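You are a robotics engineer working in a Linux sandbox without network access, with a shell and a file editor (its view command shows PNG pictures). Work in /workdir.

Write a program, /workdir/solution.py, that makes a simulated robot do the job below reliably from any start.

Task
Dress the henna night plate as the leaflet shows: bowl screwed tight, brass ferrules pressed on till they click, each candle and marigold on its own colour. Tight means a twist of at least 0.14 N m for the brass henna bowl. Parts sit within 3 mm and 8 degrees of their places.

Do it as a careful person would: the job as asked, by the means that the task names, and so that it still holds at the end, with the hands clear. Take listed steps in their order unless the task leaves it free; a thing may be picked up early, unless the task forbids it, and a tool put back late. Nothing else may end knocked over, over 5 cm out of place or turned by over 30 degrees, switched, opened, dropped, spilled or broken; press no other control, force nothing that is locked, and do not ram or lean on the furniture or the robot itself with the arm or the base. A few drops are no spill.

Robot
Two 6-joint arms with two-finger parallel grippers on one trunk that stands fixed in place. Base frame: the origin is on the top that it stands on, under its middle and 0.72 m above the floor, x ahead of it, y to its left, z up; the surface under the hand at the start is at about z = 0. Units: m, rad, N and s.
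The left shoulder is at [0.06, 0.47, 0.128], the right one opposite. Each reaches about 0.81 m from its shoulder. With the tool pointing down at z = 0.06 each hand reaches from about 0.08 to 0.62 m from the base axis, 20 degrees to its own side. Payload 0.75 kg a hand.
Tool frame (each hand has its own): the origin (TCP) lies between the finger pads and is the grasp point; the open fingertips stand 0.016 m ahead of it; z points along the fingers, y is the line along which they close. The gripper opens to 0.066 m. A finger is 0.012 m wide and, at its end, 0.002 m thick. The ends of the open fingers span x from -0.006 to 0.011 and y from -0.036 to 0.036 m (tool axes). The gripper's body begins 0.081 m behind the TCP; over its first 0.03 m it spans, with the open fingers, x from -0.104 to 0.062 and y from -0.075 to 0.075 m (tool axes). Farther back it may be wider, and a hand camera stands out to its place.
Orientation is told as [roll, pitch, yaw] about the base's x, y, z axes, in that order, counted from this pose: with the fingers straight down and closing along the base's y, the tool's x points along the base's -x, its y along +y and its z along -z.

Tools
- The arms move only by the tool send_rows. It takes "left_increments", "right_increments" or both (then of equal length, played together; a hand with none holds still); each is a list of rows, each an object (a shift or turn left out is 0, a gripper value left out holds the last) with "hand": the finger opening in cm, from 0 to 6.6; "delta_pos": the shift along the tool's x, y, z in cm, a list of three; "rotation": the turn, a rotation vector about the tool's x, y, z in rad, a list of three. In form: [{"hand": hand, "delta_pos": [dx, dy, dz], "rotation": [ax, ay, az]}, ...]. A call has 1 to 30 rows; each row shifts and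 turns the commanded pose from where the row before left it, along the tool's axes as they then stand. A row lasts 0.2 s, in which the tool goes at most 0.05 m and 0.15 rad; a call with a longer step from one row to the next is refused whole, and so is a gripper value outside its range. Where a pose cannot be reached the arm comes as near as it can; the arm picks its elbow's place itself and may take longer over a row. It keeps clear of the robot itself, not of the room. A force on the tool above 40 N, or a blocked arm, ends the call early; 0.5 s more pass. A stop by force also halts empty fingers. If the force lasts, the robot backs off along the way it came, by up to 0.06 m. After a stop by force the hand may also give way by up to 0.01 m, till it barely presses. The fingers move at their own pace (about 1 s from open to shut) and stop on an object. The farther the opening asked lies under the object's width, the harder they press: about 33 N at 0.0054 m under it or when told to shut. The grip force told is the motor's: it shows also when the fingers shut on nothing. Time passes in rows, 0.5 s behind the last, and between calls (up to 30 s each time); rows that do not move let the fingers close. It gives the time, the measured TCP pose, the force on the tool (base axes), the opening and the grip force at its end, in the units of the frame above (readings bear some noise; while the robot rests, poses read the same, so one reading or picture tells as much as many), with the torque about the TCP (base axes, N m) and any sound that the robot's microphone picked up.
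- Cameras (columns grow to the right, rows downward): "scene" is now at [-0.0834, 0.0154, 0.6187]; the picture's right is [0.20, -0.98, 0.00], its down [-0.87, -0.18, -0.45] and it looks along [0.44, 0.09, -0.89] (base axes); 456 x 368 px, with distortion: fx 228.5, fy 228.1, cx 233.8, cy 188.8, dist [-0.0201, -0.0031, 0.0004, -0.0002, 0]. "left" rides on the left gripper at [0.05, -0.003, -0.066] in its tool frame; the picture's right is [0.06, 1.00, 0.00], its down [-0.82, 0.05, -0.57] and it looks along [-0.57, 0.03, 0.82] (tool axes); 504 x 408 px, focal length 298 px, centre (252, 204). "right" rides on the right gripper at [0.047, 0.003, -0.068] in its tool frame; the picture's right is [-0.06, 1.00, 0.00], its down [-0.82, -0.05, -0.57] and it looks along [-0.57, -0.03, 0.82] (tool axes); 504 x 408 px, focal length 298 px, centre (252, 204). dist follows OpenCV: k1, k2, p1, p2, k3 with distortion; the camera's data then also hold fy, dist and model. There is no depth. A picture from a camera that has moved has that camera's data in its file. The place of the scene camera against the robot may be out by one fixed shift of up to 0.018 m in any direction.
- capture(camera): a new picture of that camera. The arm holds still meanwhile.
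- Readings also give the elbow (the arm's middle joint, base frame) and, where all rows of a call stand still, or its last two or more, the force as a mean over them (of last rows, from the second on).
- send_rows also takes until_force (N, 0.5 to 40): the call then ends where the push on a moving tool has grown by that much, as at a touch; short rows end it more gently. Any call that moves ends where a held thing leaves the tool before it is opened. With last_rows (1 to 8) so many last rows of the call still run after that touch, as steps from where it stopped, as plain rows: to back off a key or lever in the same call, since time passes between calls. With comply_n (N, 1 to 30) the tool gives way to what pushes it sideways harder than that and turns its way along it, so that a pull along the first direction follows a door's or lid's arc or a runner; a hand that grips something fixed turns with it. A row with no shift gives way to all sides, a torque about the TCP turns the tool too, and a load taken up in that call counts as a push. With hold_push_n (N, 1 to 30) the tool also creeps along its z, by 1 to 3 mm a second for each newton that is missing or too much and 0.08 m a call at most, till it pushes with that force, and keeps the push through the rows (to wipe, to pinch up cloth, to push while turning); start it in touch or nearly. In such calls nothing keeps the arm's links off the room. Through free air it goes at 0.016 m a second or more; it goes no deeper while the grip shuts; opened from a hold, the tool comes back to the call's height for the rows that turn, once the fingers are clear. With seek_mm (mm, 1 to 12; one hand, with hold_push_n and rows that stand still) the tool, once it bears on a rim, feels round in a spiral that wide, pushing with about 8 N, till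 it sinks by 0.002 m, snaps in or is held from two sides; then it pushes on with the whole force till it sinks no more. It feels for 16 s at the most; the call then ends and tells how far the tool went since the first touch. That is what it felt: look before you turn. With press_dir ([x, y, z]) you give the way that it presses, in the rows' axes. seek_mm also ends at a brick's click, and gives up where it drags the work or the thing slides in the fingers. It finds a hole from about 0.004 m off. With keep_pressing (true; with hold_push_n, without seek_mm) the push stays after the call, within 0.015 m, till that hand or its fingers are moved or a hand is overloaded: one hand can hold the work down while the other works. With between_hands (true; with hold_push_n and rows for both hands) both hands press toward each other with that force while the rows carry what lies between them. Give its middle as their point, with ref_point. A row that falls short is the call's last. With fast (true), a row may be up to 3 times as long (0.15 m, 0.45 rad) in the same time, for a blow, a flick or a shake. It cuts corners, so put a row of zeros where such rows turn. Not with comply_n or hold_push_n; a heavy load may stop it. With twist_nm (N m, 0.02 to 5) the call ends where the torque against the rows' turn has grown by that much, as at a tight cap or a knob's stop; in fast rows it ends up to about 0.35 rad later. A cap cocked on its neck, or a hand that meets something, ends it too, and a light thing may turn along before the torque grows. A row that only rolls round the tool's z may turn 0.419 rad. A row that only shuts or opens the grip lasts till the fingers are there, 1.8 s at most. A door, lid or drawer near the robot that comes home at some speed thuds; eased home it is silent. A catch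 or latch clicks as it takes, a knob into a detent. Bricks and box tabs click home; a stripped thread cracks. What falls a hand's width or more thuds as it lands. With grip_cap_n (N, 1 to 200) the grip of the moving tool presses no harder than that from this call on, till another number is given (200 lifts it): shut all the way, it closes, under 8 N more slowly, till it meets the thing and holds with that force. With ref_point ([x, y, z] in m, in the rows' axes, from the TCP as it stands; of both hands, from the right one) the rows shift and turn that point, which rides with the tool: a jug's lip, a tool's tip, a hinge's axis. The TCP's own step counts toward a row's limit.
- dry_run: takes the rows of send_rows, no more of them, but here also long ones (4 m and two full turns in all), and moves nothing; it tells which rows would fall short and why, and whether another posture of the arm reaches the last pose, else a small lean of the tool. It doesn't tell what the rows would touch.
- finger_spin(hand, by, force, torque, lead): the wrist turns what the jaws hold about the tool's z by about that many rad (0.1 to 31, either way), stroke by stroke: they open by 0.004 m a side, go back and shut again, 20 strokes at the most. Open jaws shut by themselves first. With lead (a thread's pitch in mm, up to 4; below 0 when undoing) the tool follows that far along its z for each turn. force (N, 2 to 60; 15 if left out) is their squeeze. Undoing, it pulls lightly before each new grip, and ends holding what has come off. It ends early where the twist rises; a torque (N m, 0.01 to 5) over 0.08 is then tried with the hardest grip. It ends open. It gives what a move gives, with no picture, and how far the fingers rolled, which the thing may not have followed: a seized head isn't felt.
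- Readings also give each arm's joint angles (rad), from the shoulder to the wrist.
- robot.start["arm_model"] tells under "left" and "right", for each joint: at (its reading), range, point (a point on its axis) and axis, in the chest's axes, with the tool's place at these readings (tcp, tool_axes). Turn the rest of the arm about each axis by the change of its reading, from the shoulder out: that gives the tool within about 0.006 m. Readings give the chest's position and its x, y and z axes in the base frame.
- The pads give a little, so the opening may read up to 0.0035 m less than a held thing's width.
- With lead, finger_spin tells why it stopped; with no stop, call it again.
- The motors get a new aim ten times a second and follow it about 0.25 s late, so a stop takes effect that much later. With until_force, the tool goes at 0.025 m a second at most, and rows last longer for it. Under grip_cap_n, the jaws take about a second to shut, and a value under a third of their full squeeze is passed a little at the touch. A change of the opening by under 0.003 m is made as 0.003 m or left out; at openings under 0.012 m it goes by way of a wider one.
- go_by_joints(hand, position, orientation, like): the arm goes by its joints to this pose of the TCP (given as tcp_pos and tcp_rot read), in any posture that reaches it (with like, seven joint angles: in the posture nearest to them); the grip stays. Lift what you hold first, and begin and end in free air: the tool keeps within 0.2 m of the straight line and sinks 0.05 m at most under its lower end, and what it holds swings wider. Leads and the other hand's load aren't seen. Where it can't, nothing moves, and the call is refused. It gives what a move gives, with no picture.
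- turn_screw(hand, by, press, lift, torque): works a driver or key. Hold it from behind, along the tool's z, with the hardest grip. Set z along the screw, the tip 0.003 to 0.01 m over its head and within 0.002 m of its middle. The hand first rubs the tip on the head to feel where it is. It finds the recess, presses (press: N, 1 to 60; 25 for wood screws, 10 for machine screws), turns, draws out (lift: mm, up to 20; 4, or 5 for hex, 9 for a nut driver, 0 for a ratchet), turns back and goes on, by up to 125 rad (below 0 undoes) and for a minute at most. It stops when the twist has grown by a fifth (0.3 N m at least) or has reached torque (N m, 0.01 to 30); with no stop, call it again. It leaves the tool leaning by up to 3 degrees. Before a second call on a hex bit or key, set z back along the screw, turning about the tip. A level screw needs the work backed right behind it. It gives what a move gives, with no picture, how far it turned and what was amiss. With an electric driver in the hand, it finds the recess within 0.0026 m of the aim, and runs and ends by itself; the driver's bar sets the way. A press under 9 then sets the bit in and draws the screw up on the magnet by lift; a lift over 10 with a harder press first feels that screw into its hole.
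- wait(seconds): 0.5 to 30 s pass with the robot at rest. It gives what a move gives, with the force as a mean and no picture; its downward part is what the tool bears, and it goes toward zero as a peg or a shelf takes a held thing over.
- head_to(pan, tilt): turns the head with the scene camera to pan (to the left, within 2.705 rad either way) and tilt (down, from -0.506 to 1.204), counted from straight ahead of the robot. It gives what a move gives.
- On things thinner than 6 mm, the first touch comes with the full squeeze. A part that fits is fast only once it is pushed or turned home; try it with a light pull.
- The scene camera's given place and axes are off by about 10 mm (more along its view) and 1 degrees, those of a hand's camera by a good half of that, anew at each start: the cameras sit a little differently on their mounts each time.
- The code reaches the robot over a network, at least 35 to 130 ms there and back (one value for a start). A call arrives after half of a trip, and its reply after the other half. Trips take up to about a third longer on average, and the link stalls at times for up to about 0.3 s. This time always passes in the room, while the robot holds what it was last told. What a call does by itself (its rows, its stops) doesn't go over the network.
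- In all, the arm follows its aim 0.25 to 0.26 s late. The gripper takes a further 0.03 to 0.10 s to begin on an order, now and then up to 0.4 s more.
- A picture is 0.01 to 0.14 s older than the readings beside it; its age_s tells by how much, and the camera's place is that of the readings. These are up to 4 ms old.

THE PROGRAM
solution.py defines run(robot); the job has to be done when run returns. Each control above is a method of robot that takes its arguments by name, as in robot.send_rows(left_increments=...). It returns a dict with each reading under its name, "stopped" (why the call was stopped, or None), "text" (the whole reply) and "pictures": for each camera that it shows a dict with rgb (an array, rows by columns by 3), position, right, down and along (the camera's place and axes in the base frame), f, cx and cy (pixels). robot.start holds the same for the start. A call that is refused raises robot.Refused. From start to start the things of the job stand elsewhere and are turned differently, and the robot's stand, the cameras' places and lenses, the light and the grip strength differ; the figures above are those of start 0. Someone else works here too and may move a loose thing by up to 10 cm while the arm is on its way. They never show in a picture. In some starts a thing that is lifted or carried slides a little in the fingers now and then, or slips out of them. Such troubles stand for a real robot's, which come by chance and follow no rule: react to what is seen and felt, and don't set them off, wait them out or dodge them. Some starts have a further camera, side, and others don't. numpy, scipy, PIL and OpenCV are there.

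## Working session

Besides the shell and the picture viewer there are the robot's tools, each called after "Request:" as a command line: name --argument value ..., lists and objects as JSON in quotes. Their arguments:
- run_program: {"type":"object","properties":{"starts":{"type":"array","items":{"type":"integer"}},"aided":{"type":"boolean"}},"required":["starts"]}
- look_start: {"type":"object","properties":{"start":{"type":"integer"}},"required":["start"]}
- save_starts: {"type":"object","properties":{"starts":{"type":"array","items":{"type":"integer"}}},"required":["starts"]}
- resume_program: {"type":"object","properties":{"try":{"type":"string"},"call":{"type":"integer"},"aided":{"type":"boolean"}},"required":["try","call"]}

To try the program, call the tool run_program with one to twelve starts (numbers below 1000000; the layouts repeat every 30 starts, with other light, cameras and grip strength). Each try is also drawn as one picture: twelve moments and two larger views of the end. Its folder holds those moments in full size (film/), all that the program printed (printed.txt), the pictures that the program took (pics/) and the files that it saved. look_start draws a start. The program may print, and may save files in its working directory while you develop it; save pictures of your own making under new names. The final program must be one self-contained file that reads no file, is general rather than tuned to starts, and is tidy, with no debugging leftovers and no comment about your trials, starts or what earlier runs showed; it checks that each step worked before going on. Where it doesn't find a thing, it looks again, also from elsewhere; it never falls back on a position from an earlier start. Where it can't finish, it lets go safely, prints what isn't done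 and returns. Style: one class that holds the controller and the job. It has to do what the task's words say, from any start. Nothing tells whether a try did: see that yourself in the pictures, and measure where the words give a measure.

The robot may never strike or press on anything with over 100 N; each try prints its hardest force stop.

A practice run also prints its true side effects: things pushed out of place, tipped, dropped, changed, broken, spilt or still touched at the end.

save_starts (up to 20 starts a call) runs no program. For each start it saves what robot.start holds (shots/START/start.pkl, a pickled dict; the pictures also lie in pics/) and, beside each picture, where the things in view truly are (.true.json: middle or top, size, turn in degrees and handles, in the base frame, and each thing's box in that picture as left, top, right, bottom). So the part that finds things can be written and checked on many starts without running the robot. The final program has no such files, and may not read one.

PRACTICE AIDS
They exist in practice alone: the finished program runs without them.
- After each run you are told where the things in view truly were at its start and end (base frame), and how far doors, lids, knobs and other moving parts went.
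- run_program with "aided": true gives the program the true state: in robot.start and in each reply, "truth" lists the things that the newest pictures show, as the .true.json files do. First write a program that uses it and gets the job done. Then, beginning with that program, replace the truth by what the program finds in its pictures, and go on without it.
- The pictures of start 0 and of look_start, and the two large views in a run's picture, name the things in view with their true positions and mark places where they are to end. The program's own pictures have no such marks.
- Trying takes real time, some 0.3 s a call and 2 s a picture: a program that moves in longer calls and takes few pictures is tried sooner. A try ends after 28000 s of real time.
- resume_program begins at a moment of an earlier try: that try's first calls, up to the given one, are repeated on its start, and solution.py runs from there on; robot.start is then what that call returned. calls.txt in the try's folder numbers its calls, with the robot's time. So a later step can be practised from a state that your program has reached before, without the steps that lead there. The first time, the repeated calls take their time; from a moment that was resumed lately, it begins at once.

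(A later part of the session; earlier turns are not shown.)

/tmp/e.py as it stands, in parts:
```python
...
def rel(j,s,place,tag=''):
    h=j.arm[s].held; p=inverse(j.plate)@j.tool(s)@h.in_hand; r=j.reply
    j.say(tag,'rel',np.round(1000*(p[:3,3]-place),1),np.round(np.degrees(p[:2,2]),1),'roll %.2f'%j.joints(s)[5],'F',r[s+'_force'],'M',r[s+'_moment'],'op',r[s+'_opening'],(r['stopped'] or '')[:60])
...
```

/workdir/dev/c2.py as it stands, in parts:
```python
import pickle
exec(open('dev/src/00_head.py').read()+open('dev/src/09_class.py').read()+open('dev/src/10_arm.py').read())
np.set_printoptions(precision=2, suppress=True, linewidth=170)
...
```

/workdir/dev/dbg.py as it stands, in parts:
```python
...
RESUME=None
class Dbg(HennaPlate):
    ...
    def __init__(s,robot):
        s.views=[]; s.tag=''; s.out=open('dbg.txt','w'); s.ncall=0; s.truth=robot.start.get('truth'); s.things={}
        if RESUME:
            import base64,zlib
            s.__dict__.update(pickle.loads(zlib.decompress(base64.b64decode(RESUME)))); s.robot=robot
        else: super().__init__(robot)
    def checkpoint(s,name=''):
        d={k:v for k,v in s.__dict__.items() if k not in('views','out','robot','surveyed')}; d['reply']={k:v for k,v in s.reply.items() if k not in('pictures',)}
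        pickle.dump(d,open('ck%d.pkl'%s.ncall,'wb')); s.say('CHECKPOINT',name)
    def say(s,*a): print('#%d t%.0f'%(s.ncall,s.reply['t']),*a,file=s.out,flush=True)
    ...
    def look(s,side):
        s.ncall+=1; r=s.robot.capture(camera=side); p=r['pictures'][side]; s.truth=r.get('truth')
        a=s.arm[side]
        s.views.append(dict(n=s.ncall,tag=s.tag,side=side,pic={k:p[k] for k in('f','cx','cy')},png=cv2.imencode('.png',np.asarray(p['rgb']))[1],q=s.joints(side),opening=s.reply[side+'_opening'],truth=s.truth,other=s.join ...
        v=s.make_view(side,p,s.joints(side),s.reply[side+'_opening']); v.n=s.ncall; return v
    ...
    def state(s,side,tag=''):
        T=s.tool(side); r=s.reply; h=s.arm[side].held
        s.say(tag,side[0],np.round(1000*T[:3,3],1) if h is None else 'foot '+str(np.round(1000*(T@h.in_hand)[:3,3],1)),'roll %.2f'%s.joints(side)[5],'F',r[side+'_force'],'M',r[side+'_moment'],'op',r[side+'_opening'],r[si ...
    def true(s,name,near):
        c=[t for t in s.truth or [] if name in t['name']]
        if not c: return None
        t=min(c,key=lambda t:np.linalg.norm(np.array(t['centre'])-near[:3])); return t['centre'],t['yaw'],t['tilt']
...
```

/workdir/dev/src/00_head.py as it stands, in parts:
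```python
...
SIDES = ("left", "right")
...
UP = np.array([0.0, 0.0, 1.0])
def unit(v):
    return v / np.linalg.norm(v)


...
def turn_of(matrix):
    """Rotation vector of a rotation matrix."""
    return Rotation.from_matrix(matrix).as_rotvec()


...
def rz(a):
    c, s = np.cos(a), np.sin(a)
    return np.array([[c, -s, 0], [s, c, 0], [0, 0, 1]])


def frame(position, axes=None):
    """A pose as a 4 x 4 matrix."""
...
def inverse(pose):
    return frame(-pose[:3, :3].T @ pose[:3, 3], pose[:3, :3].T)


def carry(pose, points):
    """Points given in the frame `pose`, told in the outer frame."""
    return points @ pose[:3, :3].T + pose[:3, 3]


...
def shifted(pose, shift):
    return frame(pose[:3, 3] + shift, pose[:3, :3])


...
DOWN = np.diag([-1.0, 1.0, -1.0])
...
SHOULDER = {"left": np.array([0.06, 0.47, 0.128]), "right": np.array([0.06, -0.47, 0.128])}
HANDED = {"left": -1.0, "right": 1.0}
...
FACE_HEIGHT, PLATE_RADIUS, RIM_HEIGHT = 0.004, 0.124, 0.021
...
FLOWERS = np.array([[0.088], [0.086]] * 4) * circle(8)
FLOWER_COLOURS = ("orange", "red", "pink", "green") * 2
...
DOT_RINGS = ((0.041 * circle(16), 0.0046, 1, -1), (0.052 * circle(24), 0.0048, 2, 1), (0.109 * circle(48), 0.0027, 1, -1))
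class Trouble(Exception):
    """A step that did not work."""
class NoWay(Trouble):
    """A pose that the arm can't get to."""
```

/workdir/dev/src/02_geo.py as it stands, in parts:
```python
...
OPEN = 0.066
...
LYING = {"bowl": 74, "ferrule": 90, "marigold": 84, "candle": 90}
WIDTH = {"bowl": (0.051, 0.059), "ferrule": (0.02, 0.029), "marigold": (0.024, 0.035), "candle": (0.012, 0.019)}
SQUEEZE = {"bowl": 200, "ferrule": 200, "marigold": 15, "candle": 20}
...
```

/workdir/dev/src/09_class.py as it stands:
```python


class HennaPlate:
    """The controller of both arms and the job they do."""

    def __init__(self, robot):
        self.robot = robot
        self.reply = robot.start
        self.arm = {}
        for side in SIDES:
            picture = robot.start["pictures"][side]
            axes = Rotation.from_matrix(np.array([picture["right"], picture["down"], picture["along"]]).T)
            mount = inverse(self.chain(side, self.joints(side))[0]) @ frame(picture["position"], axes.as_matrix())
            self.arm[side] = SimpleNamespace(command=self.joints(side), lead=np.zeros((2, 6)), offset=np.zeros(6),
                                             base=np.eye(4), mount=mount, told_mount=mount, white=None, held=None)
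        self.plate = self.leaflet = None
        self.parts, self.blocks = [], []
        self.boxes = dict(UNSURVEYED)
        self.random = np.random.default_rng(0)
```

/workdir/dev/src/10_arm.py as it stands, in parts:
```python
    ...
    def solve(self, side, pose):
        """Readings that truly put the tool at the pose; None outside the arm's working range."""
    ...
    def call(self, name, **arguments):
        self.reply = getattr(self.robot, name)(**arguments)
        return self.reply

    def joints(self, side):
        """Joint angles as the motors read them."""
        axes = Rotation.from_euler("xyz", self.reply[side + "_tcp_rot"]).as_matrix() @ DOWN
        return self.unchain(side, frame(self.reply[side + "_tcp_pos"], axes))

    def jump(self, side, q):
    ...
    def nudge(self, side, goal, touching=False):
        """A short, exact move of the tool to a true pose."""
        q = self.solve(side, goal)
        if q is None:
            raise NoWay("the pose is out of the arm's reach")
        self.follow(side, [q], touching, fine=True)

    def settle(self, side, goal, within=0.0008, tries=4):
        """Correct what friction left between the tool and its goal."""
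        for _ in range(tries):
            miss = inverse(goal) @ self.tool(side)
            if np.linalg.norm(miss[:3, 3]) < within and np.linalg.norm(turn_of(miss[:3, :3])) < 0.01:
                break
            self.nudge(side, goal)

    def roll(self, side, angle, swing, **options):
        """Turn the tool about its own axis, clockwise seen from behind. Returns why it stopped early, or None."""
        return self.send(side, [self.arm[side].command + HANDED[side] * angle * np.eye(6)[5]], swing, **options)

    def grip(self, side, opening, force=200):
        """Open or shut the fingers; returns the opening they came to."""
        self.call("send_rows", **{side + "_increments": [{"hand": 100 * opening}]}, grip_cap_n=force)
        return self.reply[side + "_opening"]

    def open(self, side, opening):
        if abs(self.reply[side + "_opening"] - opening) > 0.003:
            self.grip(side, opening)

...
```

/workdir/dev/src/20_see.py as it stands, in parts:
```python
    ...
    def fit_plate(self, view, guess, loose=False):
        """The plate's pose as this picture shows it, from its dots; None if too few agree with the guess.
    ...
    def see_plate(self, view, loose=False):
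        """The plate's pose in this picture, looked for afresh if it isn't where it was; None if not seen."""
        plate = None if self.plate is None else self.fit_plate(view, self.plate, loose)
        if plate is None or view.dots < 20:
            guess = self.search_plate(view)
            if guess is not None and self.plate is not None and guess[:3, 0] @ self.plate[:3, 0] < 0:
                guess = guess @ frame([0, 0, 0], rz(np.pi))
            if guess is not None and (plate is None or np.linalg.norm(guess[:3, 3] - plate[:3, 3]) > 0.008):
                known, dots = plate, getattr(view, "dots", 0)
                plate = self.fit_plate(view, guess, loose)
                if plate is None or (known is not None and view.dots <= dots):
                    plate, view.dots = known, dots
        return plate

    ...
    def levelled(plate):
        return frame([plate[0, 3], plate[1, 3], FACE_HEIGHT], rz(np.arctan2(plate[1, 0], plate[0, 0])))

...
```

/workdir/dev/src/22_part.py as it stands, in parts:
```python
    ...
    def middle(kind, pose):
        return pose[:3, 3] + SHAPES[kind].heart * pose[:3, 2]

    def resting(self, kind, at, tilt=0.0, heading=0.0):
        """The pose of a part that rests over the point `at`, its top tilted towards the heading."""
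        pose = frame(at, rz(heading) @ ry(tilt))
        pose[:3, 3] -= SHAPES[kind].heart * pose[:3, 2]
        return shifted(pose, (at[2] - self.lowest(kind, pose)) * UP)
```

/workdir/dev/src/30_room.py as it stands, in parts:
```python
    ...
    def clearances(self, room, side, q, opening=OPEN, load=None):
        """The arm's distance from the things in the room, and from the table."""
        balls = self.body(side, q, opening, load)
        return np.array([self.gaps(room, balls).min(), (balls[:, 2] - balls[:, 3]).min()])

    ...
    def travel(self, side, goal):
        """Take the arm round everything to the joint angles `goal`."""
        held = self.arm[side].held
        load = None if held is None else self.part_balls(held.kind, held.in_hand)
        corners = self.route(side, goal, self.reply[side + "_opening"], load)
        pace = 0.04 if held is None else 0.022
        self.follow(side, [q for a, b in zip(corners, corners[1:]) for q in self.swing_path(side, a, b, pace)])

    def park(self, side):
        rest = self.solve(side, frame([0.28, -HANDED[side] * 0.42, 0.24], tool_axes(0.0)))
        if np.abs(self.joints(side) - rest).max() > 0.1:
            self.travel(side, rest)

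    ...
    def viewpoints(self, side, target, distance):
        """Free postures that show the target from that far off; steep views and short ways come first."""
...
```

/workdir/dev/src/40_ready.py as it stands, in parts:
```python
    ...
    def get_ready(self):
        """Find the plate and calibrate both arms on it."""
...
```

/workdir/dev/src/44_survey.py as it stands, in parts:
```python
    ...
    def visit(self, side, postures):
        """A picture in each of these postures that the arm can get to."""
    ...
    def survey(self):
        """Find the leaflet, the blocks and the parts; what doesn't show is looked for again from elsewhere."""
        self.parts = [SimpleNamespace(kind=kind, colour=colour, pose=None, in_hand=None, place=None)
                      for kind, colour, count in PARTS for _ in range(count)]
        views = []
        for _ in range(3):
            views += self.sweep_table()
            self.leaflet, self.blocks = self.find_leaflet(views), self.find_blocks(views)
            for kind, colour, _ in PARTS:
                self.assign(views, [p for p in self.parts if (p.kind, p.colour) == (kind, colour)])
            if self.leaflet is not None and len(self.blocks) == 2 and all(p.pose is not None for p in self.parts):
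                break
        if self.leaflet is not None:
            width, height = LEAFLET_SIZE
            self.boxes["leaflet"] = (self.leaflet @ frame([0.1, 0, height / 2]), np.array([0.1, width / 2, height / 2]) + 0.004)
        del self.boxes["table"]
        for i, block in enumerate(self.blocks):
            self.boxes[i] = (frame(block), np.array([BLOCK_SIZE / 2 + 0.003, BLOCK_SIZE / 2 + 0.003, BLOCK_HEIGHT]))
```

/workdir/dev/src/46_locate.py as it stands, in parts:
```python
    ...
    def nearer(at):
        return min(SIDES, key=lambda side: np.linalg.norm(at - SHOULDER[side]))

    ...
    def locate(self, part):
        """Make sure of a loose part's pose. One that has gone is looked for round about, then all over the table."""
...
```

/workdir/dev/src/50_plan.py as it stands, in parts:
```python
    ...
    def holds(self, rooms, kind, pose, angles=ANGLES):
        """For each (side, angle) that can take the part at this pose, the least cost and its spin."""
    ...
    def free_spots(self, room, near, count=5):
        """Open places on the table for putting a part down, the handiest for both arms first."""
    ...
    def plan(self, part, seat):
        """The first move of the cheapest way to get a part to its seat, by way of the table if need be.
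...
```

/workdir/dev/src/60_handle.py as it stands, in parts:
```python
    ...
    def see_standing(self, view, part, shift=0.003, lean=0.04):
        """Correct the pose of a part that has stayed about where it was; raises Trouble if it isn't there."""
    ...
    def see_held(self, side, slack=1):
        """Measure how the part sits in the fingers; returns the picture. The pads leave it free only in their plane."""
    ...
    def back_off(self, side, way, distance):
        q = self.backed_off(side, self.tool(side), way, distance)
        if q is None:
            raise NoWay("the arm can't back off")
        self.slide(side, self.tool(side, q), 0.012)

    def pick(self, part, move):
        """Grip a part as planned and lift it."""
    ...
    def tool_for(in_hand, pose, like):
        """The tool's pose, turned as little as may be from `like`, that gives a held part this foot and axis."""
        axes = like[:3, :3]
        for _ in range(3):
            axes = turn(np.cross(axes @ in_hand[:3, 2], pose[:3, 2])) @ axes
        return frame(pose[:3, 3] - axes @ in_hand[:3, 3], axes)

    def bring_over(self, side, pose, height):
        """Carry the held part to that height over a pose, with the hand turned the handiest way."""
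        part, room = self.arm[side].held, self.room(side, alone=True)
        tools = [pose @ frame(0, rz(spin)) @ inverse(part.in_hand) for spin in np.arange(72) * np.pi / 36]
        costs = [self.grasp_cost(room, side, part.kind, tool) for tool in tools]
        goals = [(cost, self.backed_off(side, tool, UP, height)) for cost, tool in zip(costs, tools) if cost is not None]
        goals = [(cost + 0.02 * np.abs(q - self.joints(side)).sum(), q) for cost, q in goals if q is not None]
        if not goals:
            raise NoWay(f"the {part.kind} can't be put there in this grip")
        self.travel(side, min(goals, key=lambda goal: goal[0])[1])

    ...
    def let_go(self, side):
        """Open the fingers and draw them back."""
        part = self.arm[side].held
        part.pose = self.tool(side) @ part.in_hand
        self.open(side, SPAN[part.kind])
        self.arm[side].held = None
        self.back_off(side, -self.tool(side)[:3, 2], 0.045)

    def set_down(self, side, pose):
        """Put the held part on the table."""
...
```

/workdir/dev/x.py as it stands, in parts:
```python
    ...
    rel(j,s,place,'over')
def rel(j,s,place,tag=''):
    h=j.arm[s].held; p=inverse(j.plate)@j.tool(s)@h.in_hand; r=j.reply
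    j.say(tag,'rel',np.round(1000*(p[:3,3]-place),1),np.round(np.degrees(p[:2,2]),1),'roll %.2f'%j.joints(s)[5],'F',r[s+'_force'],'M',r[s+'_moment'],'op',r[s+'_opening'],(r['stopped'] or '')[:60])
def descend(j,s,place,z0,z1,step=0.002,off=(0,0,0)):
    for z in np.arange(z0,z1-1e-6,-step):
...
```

```bash
cd /workdir && cp -r dev/src dev/src_bak1 && python3 - <<'EOF'
import re
def sub(path, old, new, count=1):
    s=open(path).read(); assert s.count(old)>=1, (path, old); open(path,'w').write(s.replace(old,new,count))
# refused calls, sounds
sub('dev/src/10_arm.py','''        self.reply = getattr(self.robot, name)(**arguments)
        return self.reply
''','''        try:
            self.reply = getattr(self.robot, name)(**arguments)
        except self.robot.Refused as refusal:
            raise NoWay(f"the robot refused a move: {refusal}") from refusal
        self.clicks += any(line.startswith("heard") and ("snap" in line or "click" in line)
                           for line in self.reply["text"].splitlines())
        return self.reply
''')
sub('dev/src/10_arm.py','''        """Correct what friction left between the tool and its goal."""
        for _ in range(tries):
            miss = inverse(goal) @ self.tool(side)
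            if np.linalg.norm(miss[:3, 3]) < within and np.linalg.norm(turn_of(miss[:3, :3])) < 0.01:
                break
            self.nudge(side, goal)
''','''        """Correct what friction left between the tool, or the foot of what it holds, and the goal; height counts less."""
        held = self.arm[side].held
        point = np.zeros(3) if held is None else held.in_hand[:3, 3]
        for _ in range(tries):
            tool = self.tool(side)
            miss = (carry(tool, point) - carry(goal, point)) * [1, 1, 0.4]
            if np.linalg.norm(miss) < within and np.linalg.norm(turn_of(goal[:3, :3].T @ tool[:3, :3])) < 0.012:
                break
            self.nudge(side, goal)
''')
sub('dev/src/09_class.py','''        self.random = np''','''        self.clicks = 0
        self.random = np''')
sub('dev/src/20_see.py','''self.fit_plate(view, self.plate, loose)
        if plate is None or view.dots < 20:''','''self.fit_plate(view, self.levelled(self.plate), loose)
        if plate is None or view.dots < 20:''')
s=open('dev/src/02_geo.py').read()
s=s.rstrip('\n')+'''

# The places on the plate in the leaflet's order, and the heights of a part's foot as it meets its place and rests in it.
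PLACES = [SimpleNamespace(kind=kind, colour=colour, at=at) for kind, colour, at in (
    [("bowl", "brass", np.zeros(3))] + [("ferrule", "brass", at) for at in FLOWERS[1::2]]
    + [(kind, FLOWER_COLOURS[i], FLOWERS[i]) for kind, first in (("marigold", 0), ("candle", 1)) for i in range(first, 8, 2)])]
ENTRY = {"bowl": 0.0137, "ferrule": 0.0105, "marigold": 0.017, "candle": 0.034}
BOTTOM = {"bowl": 0.0042, "ferrule": 0.0013, "marigold": 0.002, "candle": 0.015}
TAPS = np.array([(0, 0), (1, 0), (-1, 0), (0, 1), (0, -1), (2, 0), (-2, 0)]) * 0.001
STROKE, TIGHT = 2.7, 0.33
'''
open('dev/src/02_geo.py','w').write(s)
sub('dev/src/60_handle.py','''        goals = [(cost + 0.02 * np.abs(q - self.joints(side)).sum(), q) for cost, q in goals if q is not None]
''','''        goals = [(cost + 0.02 * np.abs(q - self.joints(side)).sum() + fitting * self.blindness(side, q), q)
                 for cost, q in goals if q is not None]
''')
sub('dev/src/60_handle.py','''    def bring_over(self, side, pose, height):
''','''    def blindness(self, side, q):
        """How badly the camera would show the plate's dots, from 0 to 1."""
        camera = self.tool(side, q) @ self.arm[side].mount
        seen = carry(inverse(camera) @ self.plate, np.concatenate([ring for ring, *_ in DOT_RINGS]))
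        return max(1 - np.all(np.abs(seen[:, :2]) < seen[:, 2:] * [0.8, 0.65], axis=1).sum() / 70, 0)

    def bring_over(self, side, pose, height, fitting=False):
''')
EOF
cat > dev/src/70_fit.py <<'EOF'

    # ------------------------------------------------------------------ fitting a part

    def seat(self, place, height=0.0):
        return self.plate @ frame(place.at + height * UP)

    def off_seat(self, pose, place):
        """Where a part's foot is against its place, in the plate's axes."""
        return carry(inverse(self.plate), pose[:3, 3]) - place.at

    def track_plate(self, view):
        """Take the plate's pose from a picture; what is fitted goes along. Returns how far it has moved, None if not seen."""
        plate = self.see_plate(view)
        if plate is None:
            self.say("no plate", getattr(view, "dots", None))
            return None
        moved = np.linalg.norm(carry(plate, FLOWERS) - carry(self.plate, FLOWERS), axis=1).max()
        self.say("plate", np.round(1000 * (plate[:3, 3] - self.plate[:3, 3]), 1), "moved %.1f" % (1000 * moved), view.dots)
        for part in self.parts:
            if part.place is not None:
                part.pose = plate @ inverse(self.plate) @ part.pose
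        self.plate = plate
        return moved

    def find_plate(self, side):
        """Look for the plate from higher up."""
        for distance in (0.28, 0.36):
            for q in self.viewpoints(side, self.plate[:3, 3], distance)[:6:2]:
                if any(self.track_plate(view) is not None for view in self.visit(side, [q])):
                    return
        raise Trouble("the plate is nowhere to be seen")

    def hover(self, side, place):
        """Carry the held part over its place, and make sure that the plate is still there."""
        for _ in range(3):
            self.bring_over(side, self.seat(place, BOTTOM[place.kind] + 0.003), ENTRY[place.kind] - BOTTOM[place.kind] + 0.015, True)
            moved = self.track_plate(self.see_held(side))
            if moved is not None and moved < 0.008:
                return
            if moved is None:
                self.find_plate(side)
        raise Trouble("the plate doesn't show under the hand")

    def sink(self, side, place, height):
        """Lower the held part to that height in short steps; False if something holds it up on the way."""
        in_hand = self.arm[side].held.in_hand
        now = self.off_seat(self.tool(side) @ in_hand, place)[2]
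        for aim in np.linspace(now, height, int((now - height) / 0.0035) + 2)[1:]:
            self.nudge(side, shifted(self.tool(side), (aim - now) * UP), touching=True)
            now = self.off_seat(self.tool(side) @ in_hand, place)[2]
            self.rel(side, place, "z%.1f" % (1000 * aim))
            if now - aim > 0.0028:
                return False
        return True

    def insert(self, side, place):
        """Lower the held part into or onto its place. Where it bears on the rim, it is lifted and tried a little aside."""
        part, entry = self.arm[side].held, ENTRY[place.kind]
        self.hover(side, place)
        for tap in TAPS:
            across = unit(self.tool(side)[:3, 1] * [1, 1, 0])
            aside = tap[0] * np.cross(across, UP) + tap[1] * across
            for height, within, tries in ((0.007, 0.001, 2), (0.0025, 0.0005, 5)):
                goal = shifted(self.seat(place, entry + height), aside)
                self.settle(side, self.tool_for(part.in_hand, goal, self.tool(side)), within, tries)
                self.rel(side, place, "over")
                if height > 0.005:
                    self.track_plate(self.see_held(side))
            if self.sink(side, place, entry - 0.005):
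                self.sink(side, place, BOTTOM[place.kind] - 0.0005)
            self.track_plate(self.see_held(side))
            self.rel(side, place, "sunk")
            off = self.off_seat(part.pose, place)
            if off[2] < (entry + BOTTOM[place.kind]) / 2 and np.hypot(*off[:2]) < 0.004:
                return
            self.nudge(side, shifted(self.tool(side), (entry + 0.007 - off[2]) * UP))
        raise Trouble(f"the {place.kind} doesn't go into its place")

    def bear_down(self, side, force, most, until=lambda: False):
        """Push straight down with the tool, harder by steps, till the force reads that much or `until` holds."""
        start = self.tool(side)
        for depth in np.arange(0.002, most, 0.002):
            now = self.tool(side)
            self.nudge(side, shifted(now, (start[2, 3] - depth - now[2, 3]) * UP), touching=True)
            self.state(side, "bear %.0f" % (1000 * depth))
            if self.reply[side + "_force"][2] > force or until():
                return True
        return False

    def twist(self, side):
        """The torque with which the tool turns clockwise, as the motor tells it."""
        return -self.call("wait", seconds=0.5)[side + "_moment"] @ self.tool(side)[:3, 2]

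    def grip_bowl(self, side, bowl):
        """Wind the open hand back, centre it on the bowl, grip, and press the plate onto the table."""
        self.open(side, OPEN)
        self.roll(side, -STROKE - HANDED[side] * self.joints(side)[5], 0.4)
        view = self.look(side)
        self.track_plate(view)
        self.see_standing(view, bowl)
        off = self.off_seat(bowl.pose, PLACES[0])
        self.say("bowl", np.round(1000 * off, 1), "yaw %.1f" % np.degrees(np.arctan2(self.plate[1, 0], self.plate[0, 0])))
        if np.hypot(*off[:2]) > 0.004 or off[2] > 0.008:
            raise Trouble("the bowl isn't on its stud")
        self.settle(side, self.tool_for(frame(0.05 * UP, DOWN), self.seat(PLACES[0]), self.tool(side)), 0.0006)
        self.state(side, "centred")
        if self.grip(side, 0.0) < WIDTH["bowl"][0]:
            raise Trouble("the fingers missed the bowl")
        self.bear_down(side, 11, 0.012)

    def screw(self, side, bowl):
        """Screw the bowl down stroke by stroke, and tighten it in small steps where the twist rises."""
        self.arm[side].held = None
        for _ in range(10):
            self.grip_bowl(side, bowl)
            stopped = self.roll(side, STROKE - HANDED[side] * self.joints(side)[5], 0.08, twist_nm=0.12)
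            self.state(side, "stroke")
            if not stopped:
                continue
            self.bear_down(side, 14, 0.014)
            for _ in range(14):
                twist = self.twist(side)
                self.state(side, "twist %.2f" % twist)
                if twist > TIGHT:
                    self.open(side, OPEN)
                    self.back_off(side, UP, 0.04)
                    return
                self.roll(side, 0.015, 0.08)
        raise Trouble("the bowl doesn't come tight")

    def press(self, side, place):
        """Press a ferrule home with the shut fingertips in its mouth; True if it clicks."""
        clicks, room, options = self.clicks, self.room(side), []
        tips = frame([0.0037, 0, 0.016], DOWN)
        for spin in np.arange(24) * np.pi / 12:
            q = self.solve(side, self.seat(place, 0.055) @ frame(0, rz(spin)) @ inverse(tips))
            if q is not None and self.clearances(room, side, q, 0.0)[0] > 0.005:
                options.append((self.blindness(side, q) + 0.05 * np.abs(q - self.joints(side)).sum(), q))
        if not options:
            raise NoWay("the hand can't get over the ferrule")
        self.travel(side, min(options, key=lambda option: option[0])[1])
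        self.track_plate(self.look(side))
        self.grip(side, 0.0)
        self.settle(side, self.tool_for(tips, self.seat(place, 0.04), self.tool(side)))
        self.nudge(side, self.tool_for(tips, self.seat(place, 0.029), self.tool(side)), touching=True)
        self.bear_down(side, 33, 0.03, lambda: self.clicks > clicks)
        self.nudge(side, self.tool_for(tips, self.seat(place, 0.04), self.tool(side)), touching=True)
        self.back_off(side, UP, 0.02)
        return self.clicks > clicks

    def seated(self, view, part, place):
        """Whether the picture shows the part upright and down in its place."""
        self.track_plate(view)
        part.pose = self.seat(place, BOTTOM[part.kind])
        self.see_standing(view, part)
        off = self.off_seat(part.pose, place) - BOTTOM[part.kind] * UP
        self.say("seated", part.kind, np.round(1000 * off, 1), np.round(np.degrees(part.pose[:2, 2]), 1), self.true(part.kind, part.pose[:3, 3] + 0.02 * UP))
        return np.hypot(*off[:2]) < 0.006 and off[2] < 0.004 and part.pose[2, 2] > 0.985

    def fit_in(self, side, place):
        """Fit the held part in its place."""
        part, clicks = self.arm[side].held, self.clicks
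        self.insert(side, place)
        part.place = place
        if part.kind == "bowl":
            self.screw(side, part)
            return
        self.let_go(side)
        if part.kind == "ferrule":
            if self.clicks == clicks and not any(self.press(self.nearer(part.pose[:3, 3]), place) for _ in range(2)):
                raise Trouble("the ferrule doesn't click")
        elif not self.seated(self.look(side), part, place):
            raise Trouble(f"the {part.kind} doesn't sit in its place")
        part.pose = self.seat(place, BOTTOM[part.kind])
EOF
cat > dev/src/80_job.py <<'EOF'

    # ------------------------------------------------------------------ the job

    def put_away(self, side):
        """Put the held part on a free spot of the table, standing if the grip allows it."""
        part = self.arm[side].held
        spots = self.free_spots(self.room(side, alone=True), self.tool(side)[:3, 3] * [1, 1, 0], 8)
        for tilt, headings in ((0, 1), (LYING[part.kind], 8), (180, 1)):
            for pose in (self.resting(part.kind, at, np.radians(tilt), h * np.pi / 4) for at in spots for h in range(headings)):
                try:
                    return self.set_down(side, pose)
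                except NoWay:
                    continue
        raise NoWay(f"the {part.kind} can't be put down")

    def recover(self):
        """After a mishap, leave both hands empty and off the table."""
        for side in SIDES:
            part = self.arm[side].held
            if part is not None and self.grip(side, 0.0, SQUEEZE[part.kind]) < 0.004:
                at = self.tool(side)[:3, 3]
                part.pose, self.arm[side].held = self.resting(part.kind, at * [1, 1, 0]), None
            elif part is not None:
                self.back_off(side, UP, 0.03)
                self.put_away(side)
            elif self.reply[side + "_grasp_force"] > 2:
                self.open(side, min(self.reply[side + "_opening"] + 0.016, OPEN))
            if self.tool(side)[2, 3] < 0.1:
                self.back_off(side, -self.tool(side)[:3, 2], 0.045)

    def loose_on_plate(self):
        return [part for part in self.parts if part.place is None and part.pose is not None
                and np.linalg.norm((self.middle(part.kind, part.pose) - self.plate[:3, 3])[:2]) < PLATE_RADIUS]

    def open_places(self):
        return [place for place in PLACES if not any(part.place is place for part in self.parts)]

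    def advance(self):
        """Move one part: to its place, to a better grip, or off the plate if it lies in the way."""
        places = self.open_places()
        due = [part for part in self.parts if part.place is None and part.kind == places[0].kind]
        strays = self.loose_on_plate()
        part = strays[0] if strays else min(due, key=lambda part: (part.pose is None, part is not self.last, part.misses))
        self.last = part
        self.locate(part)
        shoulder = SHOULDER[self.nearer(part.pose[:3, 3])]
        place = max((place for place in places if (place.kind, place.colour) == (part.kind, part.colour)),
                    key=lambda place: np.linalg.norm(self.seat(place)[:3, 3] - shoulder))
        move = self.plan(part, self.seat(place, BOTTOM[part.kind] + 0.003))
        self.say("plan", part.kind, part.colour, move.side, move.angle, round(move.spin, 2), round(move.cost, 2), None if move.stop is None else (move.stop[:3, 3], move.stop[:3, 2]))
        self.pick(part, move)
        if move.stop is not None:
            self.set_down(move.side, move.stop)
        elif part.kind != places[0].kind or len(strays) > 1:
            self.put_away(move.side)
        else:
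            try:
                self.fit_in(move.side, place)
            except Trouble:
                part.place = None
                raise
            self.checkpoint("fitted " + part.kind)

    def dress(self):
        """Fill the places in the leaflet's order, starting a part afresh after a mishap."""
        mishaps = 0
        for _ in range(70):
            if not self.open_places():
                return
            try:
                self.advance()
            except Trouble as trouble:
                print("Trying again:", trouble)
                self.say("TROUBLE", trouble)
                self.checkpoint("trouble")
                mishaps += 1
                if mishaps > self.patience:
                    raise
                self.last.misses += 1
                self.last = None
                self.recover()
EOF
sed -i 's/pose=None, in_hand=None, place=None)/pose=None, in_hand=None, place=None, misses=0)/' dev/src/44_survey.py
sed -i 's/        self.plate = self.leaflet = None/        self.plate = self.leaflet = self.last = None/' dev/src/09_class.py
python3 - <<'EOF'
s=open('/workdir/dev/dbg.py').read()
s=s.replace("        if RESUME:\n","        s.clicks=0; s.last=None; s.patience=8\n        if RESUME:\n")
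s=s.replace("s.robot=robot\n        else","s.robot=robot\n            for p in s.parts:\n                p.misses=getattr(p,'misses',0)\n                if p.place is not None: p.place=[x for x in PLACES if x.kind==p.kind and np.allclose(x.at,p.place.at,atol=0.004)][0]\n        else")
s=s.replace("    def true(s,name,near):","""    def rel(j,s,place,tag=''):
        h=j.arm[s].held; p=inverse(j.plate)@j.tool(s)@h.in_hand; r=j.reply
        j.say(tag,'rel',np.round(1000*(p[:3,3]-place.at),1),np.round(np.degrees(p[:2,2]),1),'F',r[s+'_force'],(r['stopped'] or '')[:60])
    def true(s,name,near):""")
open('/workdir/dev/dbg.py','w').write(s)
EOF
cat > dev/full.py <<'EOF'
@guarded
def run(j):
    if not RESUME:
        j.get_ready(); j.say('ready',j.plate[:3,3]); j.tag='survey'; j.survey(); j.tag=''
        j.say('leaflet',None if j.leaflet is None else j.leaflet[:3,3],j.blocks)
        for p in j.parts: j.say(p.kind,p.colour,None if p.pose is None else (j.middle(p.kind,p.pose).round(3),round(np.degrees(np.arccos(p.pose[2,2])))))
        j.checkpoint('surveyed')
    else: j.recover()
    j.dress()
    for s in SIDES: j.park(s)
    j.say('END'); print('done',j.ncall)
EOF
sed -i 's/return -self.call("wait", seconds=0.5)\[side + "_moment"\] @ self.tool(side)\[:3, 2\]/return -np.dot(self.call("wait", seconds=0.5)[side + "_moment"], self.tool(side)[:3, 2])/' dev/src/70_fit.py
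grep -n "heard" runs/023_start1/dbg.txt | head -3
dev/mk.sh dev/full.py runs/014_start1/ck76.pkl
```

```text
16:#223 t342 TEXT go_by_joints ['heard: snap']
```

Request:
resume_program --try "014_start1" --call 76 --aided true

```text
start 1: the program ran to its end; ended at 1279 s after 604 calls; force stops 0; side effects: henna ferrule is still touched; picture: runs/025_start1/film.png
truly, at the start (base frame, m): henna night plate middle [0.33, 0.058, 0.011], turned -76.0 degrees; candle middle [0.385, -0.195, 0.039], turned 180.0 degrees; plastic marigold middle [0.024, 0.109, 0.018], turned -53.0 degrees; candle middle [0.445, -0.195, 0.039], turned 180.0 degrees; plastic marigold middle [0.104, 0.299, 0.018], turned 69.0 degrees; candle middle [0.385, -0.255, 0.039], turned 180.0 degrees; plastic marigold middle [0.118, 0.207, 0.018], turned -28.0 degrees; candle middle [0.445, -0.255, 0.039], turned 180.0 degrees; plastic marigold middle [0.486, 0.334, 0.018], turned 156.0 degrees; brass henna bowl middle [0.321, 0.372, 0.025], turned -98.0 degrees; candle ferrule middle [0.243, -0.21, 0.013], turned -83.0 degrees; candle ferrule middle [0.208, -0.281, 0.013], turned -150.0 degrees; candle ferrule middle [0.143, -0.074, 0.013], turned 41.0 degrees; candle ferrule middle [0.048, -0.101, 0.013], turned 27.0 degrees; leaflet middle [0.606, 0.051, 0.133], turned -91.0 degrees; lac bangle middle [0.32, -0.445, 0.006], turned -90.0 degrees
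truly, at the end (base frame, m): henna night plate middle [0.331, 0.056, 0.011], turned -76.0 degrees; candle middle [0.385, -0.195, 0.039], turned 180.0 degrees; plastic marigold middle [0.024, 0.109, 0.018], turned -53.0 degrees; candle middle [0.445, -0.195, 0.039], turned 180.0 degrees; plastic marigold middle [0.104, 0.299, 0.018], turned 69.0 degrees; candle middle [0.385, -0.255, 0.039], turned 180.0 degrees; plastic marigold middle [0.118, 0.207, 0.018], turned -28.0 degrees; candle middle [0.445, -0.255, 0.039], turned 180.0 degrees; plastic marigold middle [0.486, 0.334, 0.018], turned 156.0 degrees; brass henna bowl middle [0.331, 0.056, 0.029], turned -130.0 degrees; candle ferrule middle [0.23, -0.115, 0.017], turned -67.0 degrees; candle ferrule middle [0.165, -0.052, 0.017], turned 172.0 degrees; candle ferrule middle [0.295, 0.077, 0.185], turned 77.0 degrees; candle ferrule middle [0.101, -0.117, 0.017], turned -117.0 degrees; lac bangle middle [0.32, -0.445, 0.006], turned -90.0 degrees; lac bangle middle [0.225, -0.445, 0.006], turned -90.0 degrees
Trying again: the plate doesn't show under the hand
Trying again: the plate doesn't show under the hand
Trying again: the plate doesn't show under the hand
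Trying again: the plate doesn't show under the hand
Trying again: the plate doesn't show under the hand
Trying again: the plate doesn't show under the hand
Trying again: the plate doesn't show under the hand
Trying again: the plate doesn't show under the hand
Trying again: the plate doesn't show under the hand
EXC side, place)
    ~~~~~~~~~~~^^^^^^^^^^^^^
  File "solution.py", line 1465, in insert
    self.hover(side, place)
    ~~~~~~~~~~^^^^^^^^^^^^^
  File "solution.py", line 1448, in hover
    raise Trouble("the plate doesn't show under the hand")
<run_path>.Trouble: the plate doesn't show under the hand
```

```bash
cd /workdir && cut -c1-200 runs/025_start1/dbg.txt | head -150
```

```text
#81 t142 inspect bowl brass [0.3275 0.3684 0.0349] -> [0.327  0.3684 0.0346] [-0.0061  0.003   1.    ] q 0.52 ([0.321, 0.372, 0.025], -98.0, 0)
#81 t142 plan bowl brass left 0 6.02 0.0 None
#83 t145 standing bowl [-0.3 -0.2  0.6] [-0.0022  0.0037  1.    ] q 0.89 col 0.64 low 0.0011
#85 t148 at l [327.1 367.9  49.3] roll 0.10 F [-0.4, -0.1, 1.8] M [-0.03, -0.19, -0.06] op 0.0659 0.1 
#86 t150 shut l [326.8 368.1  48.9] roll 0.11 F [1.7, -0.2, 2.5] M [-0.14, 0.03, 0.04] op 0.0554 33.2 
#88 t151 held bowl [ 0.1 -0.1  7.1] [ 0.017 -0.    -1.   ] q 0.84 op 0.0554
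#90 t157 held bowl [ 0.1 -0.1  7.1] [ 0.016  0.001 -1.   ] q 0.84 op 0.0554
#90 t157 plate [ 0.2 -0.1  0.8] moved 0.9 37
#92 t159 over rel [ 1.1 -0.6 18.3] [-0.3  0.2] F [3.6, -6.2, -4.1] 
#93 t159 held bowl [ 0.1 -0.1  7.1] [ 0.016  0.001 -1.   ] q 0.84 op 0.0554
#93 t159 plate [-0.   0.1 -0.7] moved 0.8 33
#98 t164 over rel [ 1.7  0.3 14.3] [-0.3 -0.1] F [1.5, -1.6, 0.6] 
#99 t165 z11.5 rel [ 1.1  0.  13.5] [-0.2 -0. ] F [1.0, -1.3, 3.0] 
#100 t166 z8.7 rel [ 0.7 -0.1 10.5] [-0.2 -0. ] F [0.1, -1.6, 1.8] 
#101 t166 z7.1 rel [-0.  -0.3  8.1] [-0.2 -0. ] F [0.5, 0.2, 1.3] 
#102 t167 z3.7 rel [-0.5 -0.3  5.1] [-0.1 -0.1] F [1.6, -1.0, 2.2] 
#103 t167 held bowl [ 0.  -0.1  7.1] [-0.006  0.001 -1.   ] q 0.84 op 0.0554
#103 t167 plate [ 0.1 -0.1 -0.1] moved 0.3 26
#103 t167 sunk rel [0.3 0.3 5.3] [-1.2 -0.7] F [1.6, -1.0, 2.2] 
#106 t171 plate [-0.2  0.1  0.2] moved 0.5 26
#106 t171 standing bowl [-0.6 -0.8  0. ] [0.0322 0.0083 0.9994] q 0.84 col 0.69 low 0.0089
#106 t171 bowl [-1.2  1.8  5.3] yaw 102.9
#110 t175 centred l [330.2  53.7  54.2] roll 2.70 F [1.6, -3.9, -2.8] M [-0.15, -0.03, 0.06] op 0.0659 0.1 
#112 t177 bear 2 l [330.5  53.9  54.3] roll 2.70 F [-3.1, 5.8, 8.0] M [-0.07, -0.21, -0.02] op 0.0544 33.0 
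#113 t178 bear 4 l [330.5  53.9  54.3] roll 2.70 F [-2.6, 4.3, 9.6] M [0.2, -0.08, 0.0] op 0.0544 32.6 
#114 t179 bear 6 l [330.5  53.9  54.4] roll 2.70 F [-1.5, 4.1, 10.4] M [0.29, -0.05, -0.02] op 0.0544 32.7 
#115 t180 bear 8 l [330.6  53.6  54.4] roll 2.70 F [-1.9, 2.9, 13.6] M [0.28, 0.08, -0.01] op 0.0544 32.8 
#118 t197 stroke l [330.3  53.4  53. ] roll -2.70 F [-5.2, 8.0, 10.8] M [-0.13, 0.04, 0.05] op 0.0544 32.7 
#121 t202 plate [-0.2 -0.8 -0.1] moved 1.0 23
#121 t202 standing bowl [-0.1  0.2 -1.1] [ 0.0295 -0.0001  0.9996] q 0.79 col 0.68 low 0.0077
#121 t202 bowl [-0.7  1.6  4.2] yaw 102.8
#125 t206 centred l [330.7  52.9  56. ] roll 2.69 F [-0.3, -0.5, 2.2] M [-0.06, -0.06, 0.04] op 0.0659 0.0 
#127 t208 bear 2 l [330.8  53.6  54. ] roll 2.69 F [-1.6, 1.0, 6.2] M [0.29, -0.01, 0.0] op 0.0557 33.0 
#128 t209 bear 4 l [330.8  53.6  54. ] roll 2.69 F [-1.5, 1.5, 8.9] M [0.32, 0.03, -0.02] op 0.0557 32.8 
#129 t210 bear 6 l [330.9  53.5  54. ] roll 2.69 F [-1.8, 0.6, 15.0] M [0.33, 0.0, -0.03] op 0.0557 32.5 
#132 t227 stroke l [330.7  53.1  52.8] roll -2.69 F [-5.1, 7.0, 9.8] M [-0.19, 0.04, 0.07] op 0.0557 32.6 
#135 t232 plate [ 0.2 -0.1  0.3] moved 0.4 23
#135 t232 standing bowl [ 0.1 -0.5 -0.5] [0.0275 0.0195 0.9994] q 0.82 col 0.69 low 0.0075
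#135 t232 bowl [-1.8  1.7  3.8] yaw 102.8
#139 t236 centred l [330.7  52.4  54.6] roll 2.68 F [6.6, -10.5, -2.6] M [0.13, 0.13, -0.02] op 0.0656 0.1 
#141 t238 bear 2 l [330.9  52.8  54.4] roll 2.68 F [1.3, -1.8, 9.7] M [0.2, 0.34, -0.01] op 0.056 33.6 
#142 t239 bear 4 l [330.9  52.8  54.4] roll 2.68 F [0.3, -1.4, 13.3] M [0.26, 0.43, -0.05] op 0.056 32.1 
#145 t257 stroke l [331.   52.7  53.3] roll -2.68 F [-5.5, 8.1, 5.4] M [-0.62, 0.07, 0.05] op 0.056 33.6 
#148 t262 plate [-0.  -0.1 -0. ] moved 0.3 23
#148 t262 standing bowl [-0.   0.2 -0.9] [0.0318 0.0118 0.9994] q 0.82 col 0.68 low 0.0066
#148 t262 bowl [-1.3  1.8  2.9] yaw 102.7
#152 t266 centred l [331.6  52.7  53.7] roll 2.68 F [5.5, -9.9, -1.5] M [0.02, 0.02, -0.04] op 0.0659 0.0 
#154 t268 bear 2 l [331.5  52.7  53.9] roll 2.68 F [0.4, -2.0, 9.1] M [0.18, 0.33, -0.06] op 0.055 33.2 
#155 t269 bear 4 l [331.5  52.7  53.9] roll 2.68 F [0.4, -1.3, 13.1] M [0.19, 0.38, 0.0] op 0.055 32.8 
#157 t280 TEXT send_rows ['stopped in row 6 (left hand): the torque grew by the amount asked; the commanded pose is now the measured one']
#157 t280 stroke l [331.3  52.8  53.4] roll -0.06 F [-2.5, 1.9, 0.2] M [-0.19, -0.13, 0.0] op 0.055 33.4 stopped in row 6 (left hand): the torque
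#158 t280 bear 2 l [331.3  52.8  53.3] roll -0.06 F [-2.2, 2.0, 10.3] M [0.02, 0.28, 0.02] op 0.0547 32.8 
#159 t281 bear 4 l [331.3  52.8  53.4] roll -0.05 F [0.0, 0.5, 12.0] M [0.1, 0.4, 0.02] op 0.0547 33.5 
#160 t282 bear 6 l [331.6  52.4  53.3] roll -0.05 F [-1.3, 1.2, 15.7] M [0.14, 0.31, 0.03] op 0.0547 32.8 
#161 t283 twist 0.02 l [331.6  52.4  53.3] roll -0.05 F [-1.0, -0.1, 16.1] M [0.14, 0.37, 0.02] op 0.0547 32.8 
#163 t285 twist 0.18 l [331.6  52.3  53.3] roll -0.05 F [-1.4, 2.8, 15.5] M [0.27, 0.06, 0.18] op 0.0547 32.1 
#165 t287 twist 0.30 l [331.7  52.2  53.3] roll -0.05 F [-2.0, 2.2, 14.6] M [0.32, 0.01, 0.3] op 0.0547 32.8 
#167 t289 twist 0.37 l [331.6  52.   53.1] roll -0.05 F [-0.3, -0.2, 15.2] M [0.34, 0.1, 0.37] op 0.0547 32.4 
#169 t292 CHECKPOINT fitted bowl
#175 t307 inspect ferrule brass [ 0.1438 -0.0752  0.0134] -> [ 0.1428 -0.0754  0.0128] [0.769  0.6392 0.0008] q 0.48 ([0.143, -0.074, 0.013], 41.0, 91)
#175 t307 openness [0.6 0.6]
#175 t307 plan ferrule brass left -40 3.14 1.86 (array([0.132, 0.076, 0.   ]), array([0., 0., 1.]))
#180 t325 standing ferrule [-0.4  1.6  0.6] [ 0.7655  0.6434 -0.0077] q 0.71 col 0.63 low -0.0005
#183 t328 at l [145.5 -72.6  21.8] roll -1.93 F [4.1, -9.3, -4.8] M [-0.07, -0.05, 0.18] op 0.0419 0.1 
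#184 t330 shut l [145.  -71.9  21.7] roll -1.93 F [3.0, -6.7, 0.1] M [-0.1, -0.04, 0.19] op 0.0259 32.8 
#186 t331 held ferrule [4.3 0.2 7.9] [ 0.644 -0.006 -0.765] q 0.67 op 0.0259
#189 t342 held ferrule [4.3 0.2 7.9] [ 0.645 -0.006 -0.765] q 0.60 op 0.0259
#190 t344 near l foot [132.   76.4   5.2] roll 0.60 F [1.2, -1.6, 2.8] M [0.07, 0.16, -0.03] op 0.0259 32.3 
#191 t346 down l foot [131.7  76.7   0.9] roll 0.60 F [0.4, 0.2, 7.7] M [0.28, 0.02, -0.11] op 0.0259 32.2 
#198 t357 inspect ferrule brass [0.1317 0.0767 0.0179] -> [0.1315 0.0767 0.017 ] [ 0.0053 -0.0028  1.    ] q 0.38 ([0.13, 0.078, 0.017], -24.0, 0)
#198 t357 openness [0.09 0.26]
#198 t357 plan ferrule brass left 10 4.97 0.02 None
#201 t363 standing ferrule [0.1 0.4 0.8] [-0.0022  0.0034  1.    ] q 0.69 col 0.61 low 0.0008
#202 t365 at l [131.7  75.5  25.7] roll 0.12 F [1.3, -1.5, 3.8] M [0.14, 0.1, 0.03] op 0.0419 0.1 
#203 t366 shut l [131.7  75.1  25. ] roll 0.12 F [0.3, 0.0, 3.8] M [0.15, 0.01, 0.03] op 0.0253 33.2 
#205 t368 held ferrule [3.4 0.1 7.1] [-0.174  0.008 -0.985] q 0.84 op 0.0253
#208 t377 held ferrule [3.5 0.  6.9] [-0.179  0.009 -0.984] q 0.66 op 0.0253
#208 t377 no plate None
#210 t380 plate [ 1.1 -0.9 -0.4] moved 1.6 46
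#212 t384 held ferrule [3.6 0.  6.9] [-0.176  0.009 -0.984] q 0.68 op 0.0253
#212 t384 no plate None
#214 t387 plate [ 0.  -0.1 -0.1] moved 0.2 46
#216 t390 held ferrule [3.6 0.  6.8] [-0.175  0.01  -0.985] q 0.66 op 0.0253
#216 t390 no plate None
#218 t393 plate [ 0.4 -0.2 -0.1] moved 0.5 45
#218 t393 TROUBLE the plate doesn't show under the hand
#218 t393 CHECKPOINT trouble
#222 t399 held ferrule [3.3 0.1 7.1] [-0.183  0.01  -0.983] q 0.84 op 0.0256
#223 t401 near l foot [132.2  75.5   6.2] roll 0.66 F [-0.1, -1.1, 3.1] M [0.15, 0.09, 0.07] op 0.0256 32.8 
#224 t403 down l foot [132.6  74.5   0.3] roll 0.67 F [-0.7, 0.5, 10.7] M [0.17, 0.09, 0.08] op 0.0253 33.0 
#232 t424 inspect ferrule brass [ 0.2056 -0.2837  0.0135] -> [ 0.2051 -0.284   0.0133] [-0.8752 -0.4836 -0.006 ] q 0.61 ([0.208, -0.281, 0.013], -150.0, 91)
#232 t424 openness [0.6  0.45]
#232 t424 plan ferrule brass right -90 3.14 2.46 (array([ 0.293 , -0.132 ,  0.0138]), array([-1.,  0.,  0.]))
#235 t433 standing ferrule [-0.5  0.1  0.4] [-0.8727 -0.4881 -0.0123] q 0.82 col 0.86 low -0.0003
#237 t436 at r [ 206.9 -282.5   20.7] roll 0.39 F [3.7, 5.4, -1.4] M [-0.09, 0.12, -0.05] op 0.0419 0.1 
#238 t437 shut r [ 206.2 -281.8   20.8] roll 0.38 F [3.6, 6.8, 0.0] M [-0.14, 0.03, 0.04] op 0.0253 33.1 
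#240 t438 held ferrule [2.2 0.3 7.1] [1.    0.013 0.009] q 0.78 op 0.0253
#242 t443 held ferrule [2.2 0.4 7.1] [1.    0.016 0.002] q 0.85 op 0.0253
#243 t445 near r foot [ 294.1 -132.8   19.7] roll 0.95 F [0.8, 1.9, 2.7] M [-0.13, 0.14, -0.02] op 0.0253 32.7 
#244 t446 down r foot [ 293.8 -132.4   13.9] roll 0.94 F [0.1, 0.4, 10.0] M [-0.28, 0.1, 0.0] op 0.0253 32.8 
#252 t462 inspect ferrule brass [ 0.2768 -0.1325  0.0139] -> [ 0.2766 -0.1289  0.0135] [-0.9997 -0.0237 -0.0084] q 0.56 ([0.278, -0.126, 0.014], 94.0, 91)
#252 t462 openness [0.6 0.6]
#252 t462 plan ferrule brass right 50 0.0 1.47 (array([ 0.18 , -0.084,  0.   ]), array([0., 0., 1.]))
#255 t471 standing ferrule [ 0.1 -0.4  0.3] [-0.9996 -0.0237 -0.0164] q 0.74 col 0.71 low -0.0003
#258 t475 at r [ 270.3 -130.3   17.2] roll -1.08 F [0.1, -3.4, 2.1] M [-0.03, 0.02, -0.07] op 0.0419 0.0 
#259 t476 shut r [ 270.3 -130.3   17.2] roll -1.08 F [-0.6, -3.9, 1.9] M [0.01, 0.09, -0.03] op 0.0253 32.8 
#261 t477 held ferrule [2.1 0.4 7. ] [-0.766  0.008 -0.643] q 0.71 op 0.0253
#264 t486 held ferrule [2.1 0.4 7.1] [-0.77   0.008 -0.638] q 0.76 op 0.0253
#265 t487 near r foot [180.  -83.2   6. ] roll -2.32 F [1.0, 1.0, 2.4] M [-0.09, 0.12, 0.15] op 0.0253 33.4 
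#266 t489 down r foot [180.  -83.5  -0. ] roll -2.34 F [0.6, 0.4, 6.4] M [-0.13, 0.02, 0.12] op 0.0253 33.0 
#273 t499 inspect ferrule brass [ 0.18   -0.0836  0.017 ] -> [ 0.18   -0.0833  0.0167] [-0.003   0.0003  1.    ] q 0.36 ([0.181, -0.081, 0.017], -16.0, 0)
#273 t499 openness [0.6  0.14]
#273 t499 plan ferrule brass left 10 4.97 0.04 None
#276 t509 standing ferrule [-0.8  1.5  0.8] [ 0.0005 -0.0001  1.    ] q 0.74 col 0.66 low 0.0005
#279 t512 at l [178.7 -82.2  23.8] roll 0.05 F [-2.3, 11.0, -0.6] M [-0.22, 0.04, -0.02] op 0.0422 0.1 
#280 t514 shut l [178.8 -82.5  23.7] roll 0.05 F [-2.8, 11.7, -1.0] M [-0.16, -0.09, -0.03] op 0.0259 33.1 
#282 t515 held ferrule [1.6 0.  6.1] [-0.157 -0.005 -0.988] q 0.85 op 0.0259
#285 t526 held ferrule [1.6 0.  6. ] [-0.16  -0.005 -0.987] q 0.58 op 0.0259
#285 t526 no plate None
#287 t528 plate [-0.6  0.2  0.3] moved 0.9 38
#289 t531 held ferrule [1.7 0.  6. ] [-0.153 -0.005 -0.988] q 0.58 op 0.0259
#289 t531 no plate None
#291 t534 plate [ 0.  -0.3 -0.2] moved 0.4 39
#293 t537 held ferrule [1.6 0.  6. ] [-0.156 -0.005 -0.988] q 0.58 op 0.0259
#293 t537 no plate None
#295 t539 plate [-0.1  0.   0.1] moved 0.2 39
#295 t539 TROUBLE the plate doesn't show under the hand
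#295 t539 CHECKPOINT trouble
#299 t546 held ferrule [1.7 0.  6. ] [-0.158 -0.006 -0.987] q 0.83 op 0.0259
#300 t548 near l foot [164.  -52.2   5.5] roll -1.27 F [0.2, 0.2, 1.8] M [0.19, -0.03, -0.02] op 0.0259 33.2 
#301 t550 down l foot [164.6 -52.9   0.4] roll -1.28 F [1.3, -4.6, 11.1] M [0.22, -0.06, -0.02] op 0.0259 33.2 
#310 t578 inspect ferrule brass [ 0.0474 -0.1018  0.0139] -> [ 0.0469 -0.1017  0.0128] [ 0.9023  0.4311 -0.0015] q 0.52 ([0.048, -0.101, 0.013], 27.0, 91)
#310 t578 openness [0.6 0.6]
#310 t578 plan ferrule brass left -40 3.14 1.86 (array([0.164, 0.14 , 0.   ]), array([0., 0., 1.]))
#313 t593 standing ferrule [-0.3  1.4  0.6] [ 0.8997  0.4364 -0.0119] q 0.67 col 0.64 low -0.0006
#316 t597 at l [ 48.9 -96.7  18.1] roll -1.88 F [-3.5, 9.1, 3.1] M [-0.08, -0.14, 0.13] op 0.0419 0.1 
#317 t598 shut l [ 49.  -96.8  18.1] roll -1.88 F [-2.3, 6.1, 3.7] M [0.04, 0.03, -0.16] op 0.0253 33.4 
#319 t600 held ferrule [ 1.6 -0.   5.4] [ 0.659 -0.006 -0.752] q 0.76 op 0.0253
#322 t610 held ferrule [ 1.7 -0.   5.2] [ 0.659 -0.005 -0.752] q 0.60 op 0.0253
#323 t612 near l foot [164.5 140.2   5.6] roll -0.39 F [-0.3, 1.2, 2.7] M [0.2, -0.08, -0.03] op 0.0253 32.9 
#324 t614 down l foot [164.8 140.    1. ] roll -0.38 F [-0.2, 0.7, 11.0] M [0.24, 0.13, 0.09] op 0.0253 32.7 
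#331 t624 inspect ferrule brass [0.1647 0.14   0.018 ] -> [0.1653 0.1408 0.0168] [0.0029 0.0009 1.    ] q 0.18 ([0.163, 0.142, 0.017], -119.0, 0)
#343 t642 inspect ferrule brass [0.1651 0.1408 0.0171] -> [0.165  0.1407 0.0171] [0.0012 0.0011 1.    ] q 0.47 ([0.163, 0.142, 0.017], -119.0, 0)
#343 t642 openness [0.31 0.5 ]
#343 t642 plan ferrule brass left 10 4.97 0.02 None
#346 t646 standing ferrule [-0.2  0.7  0.6] [-0.0035  0.0018  1.    ] q 0.64 col 0.58 low 0.0007
#349 t650 at l [164.9 139.6  24.5] roll -0.06 F [-2.4, 5.7, 0.1] M [-0.18, -0.03, -0.01] op 0.0419 0.1 
#350 t651 shut l [165.  139.7  24.5] roll -0.05 F [-0.9, 2.7, 1.8] M [0.17, 0.0, -0.05] op 0.0253 33.2 
#352 t653 held ferrule [2.8 0.1 6.6] [-0.167  0.006 -0.986] q 0.81 op 0.0253
#355 t662 held ferrule [2.9 0.1 6.4] [-0.17   0.006 -0.985] q 0.70 op 0.0253
```

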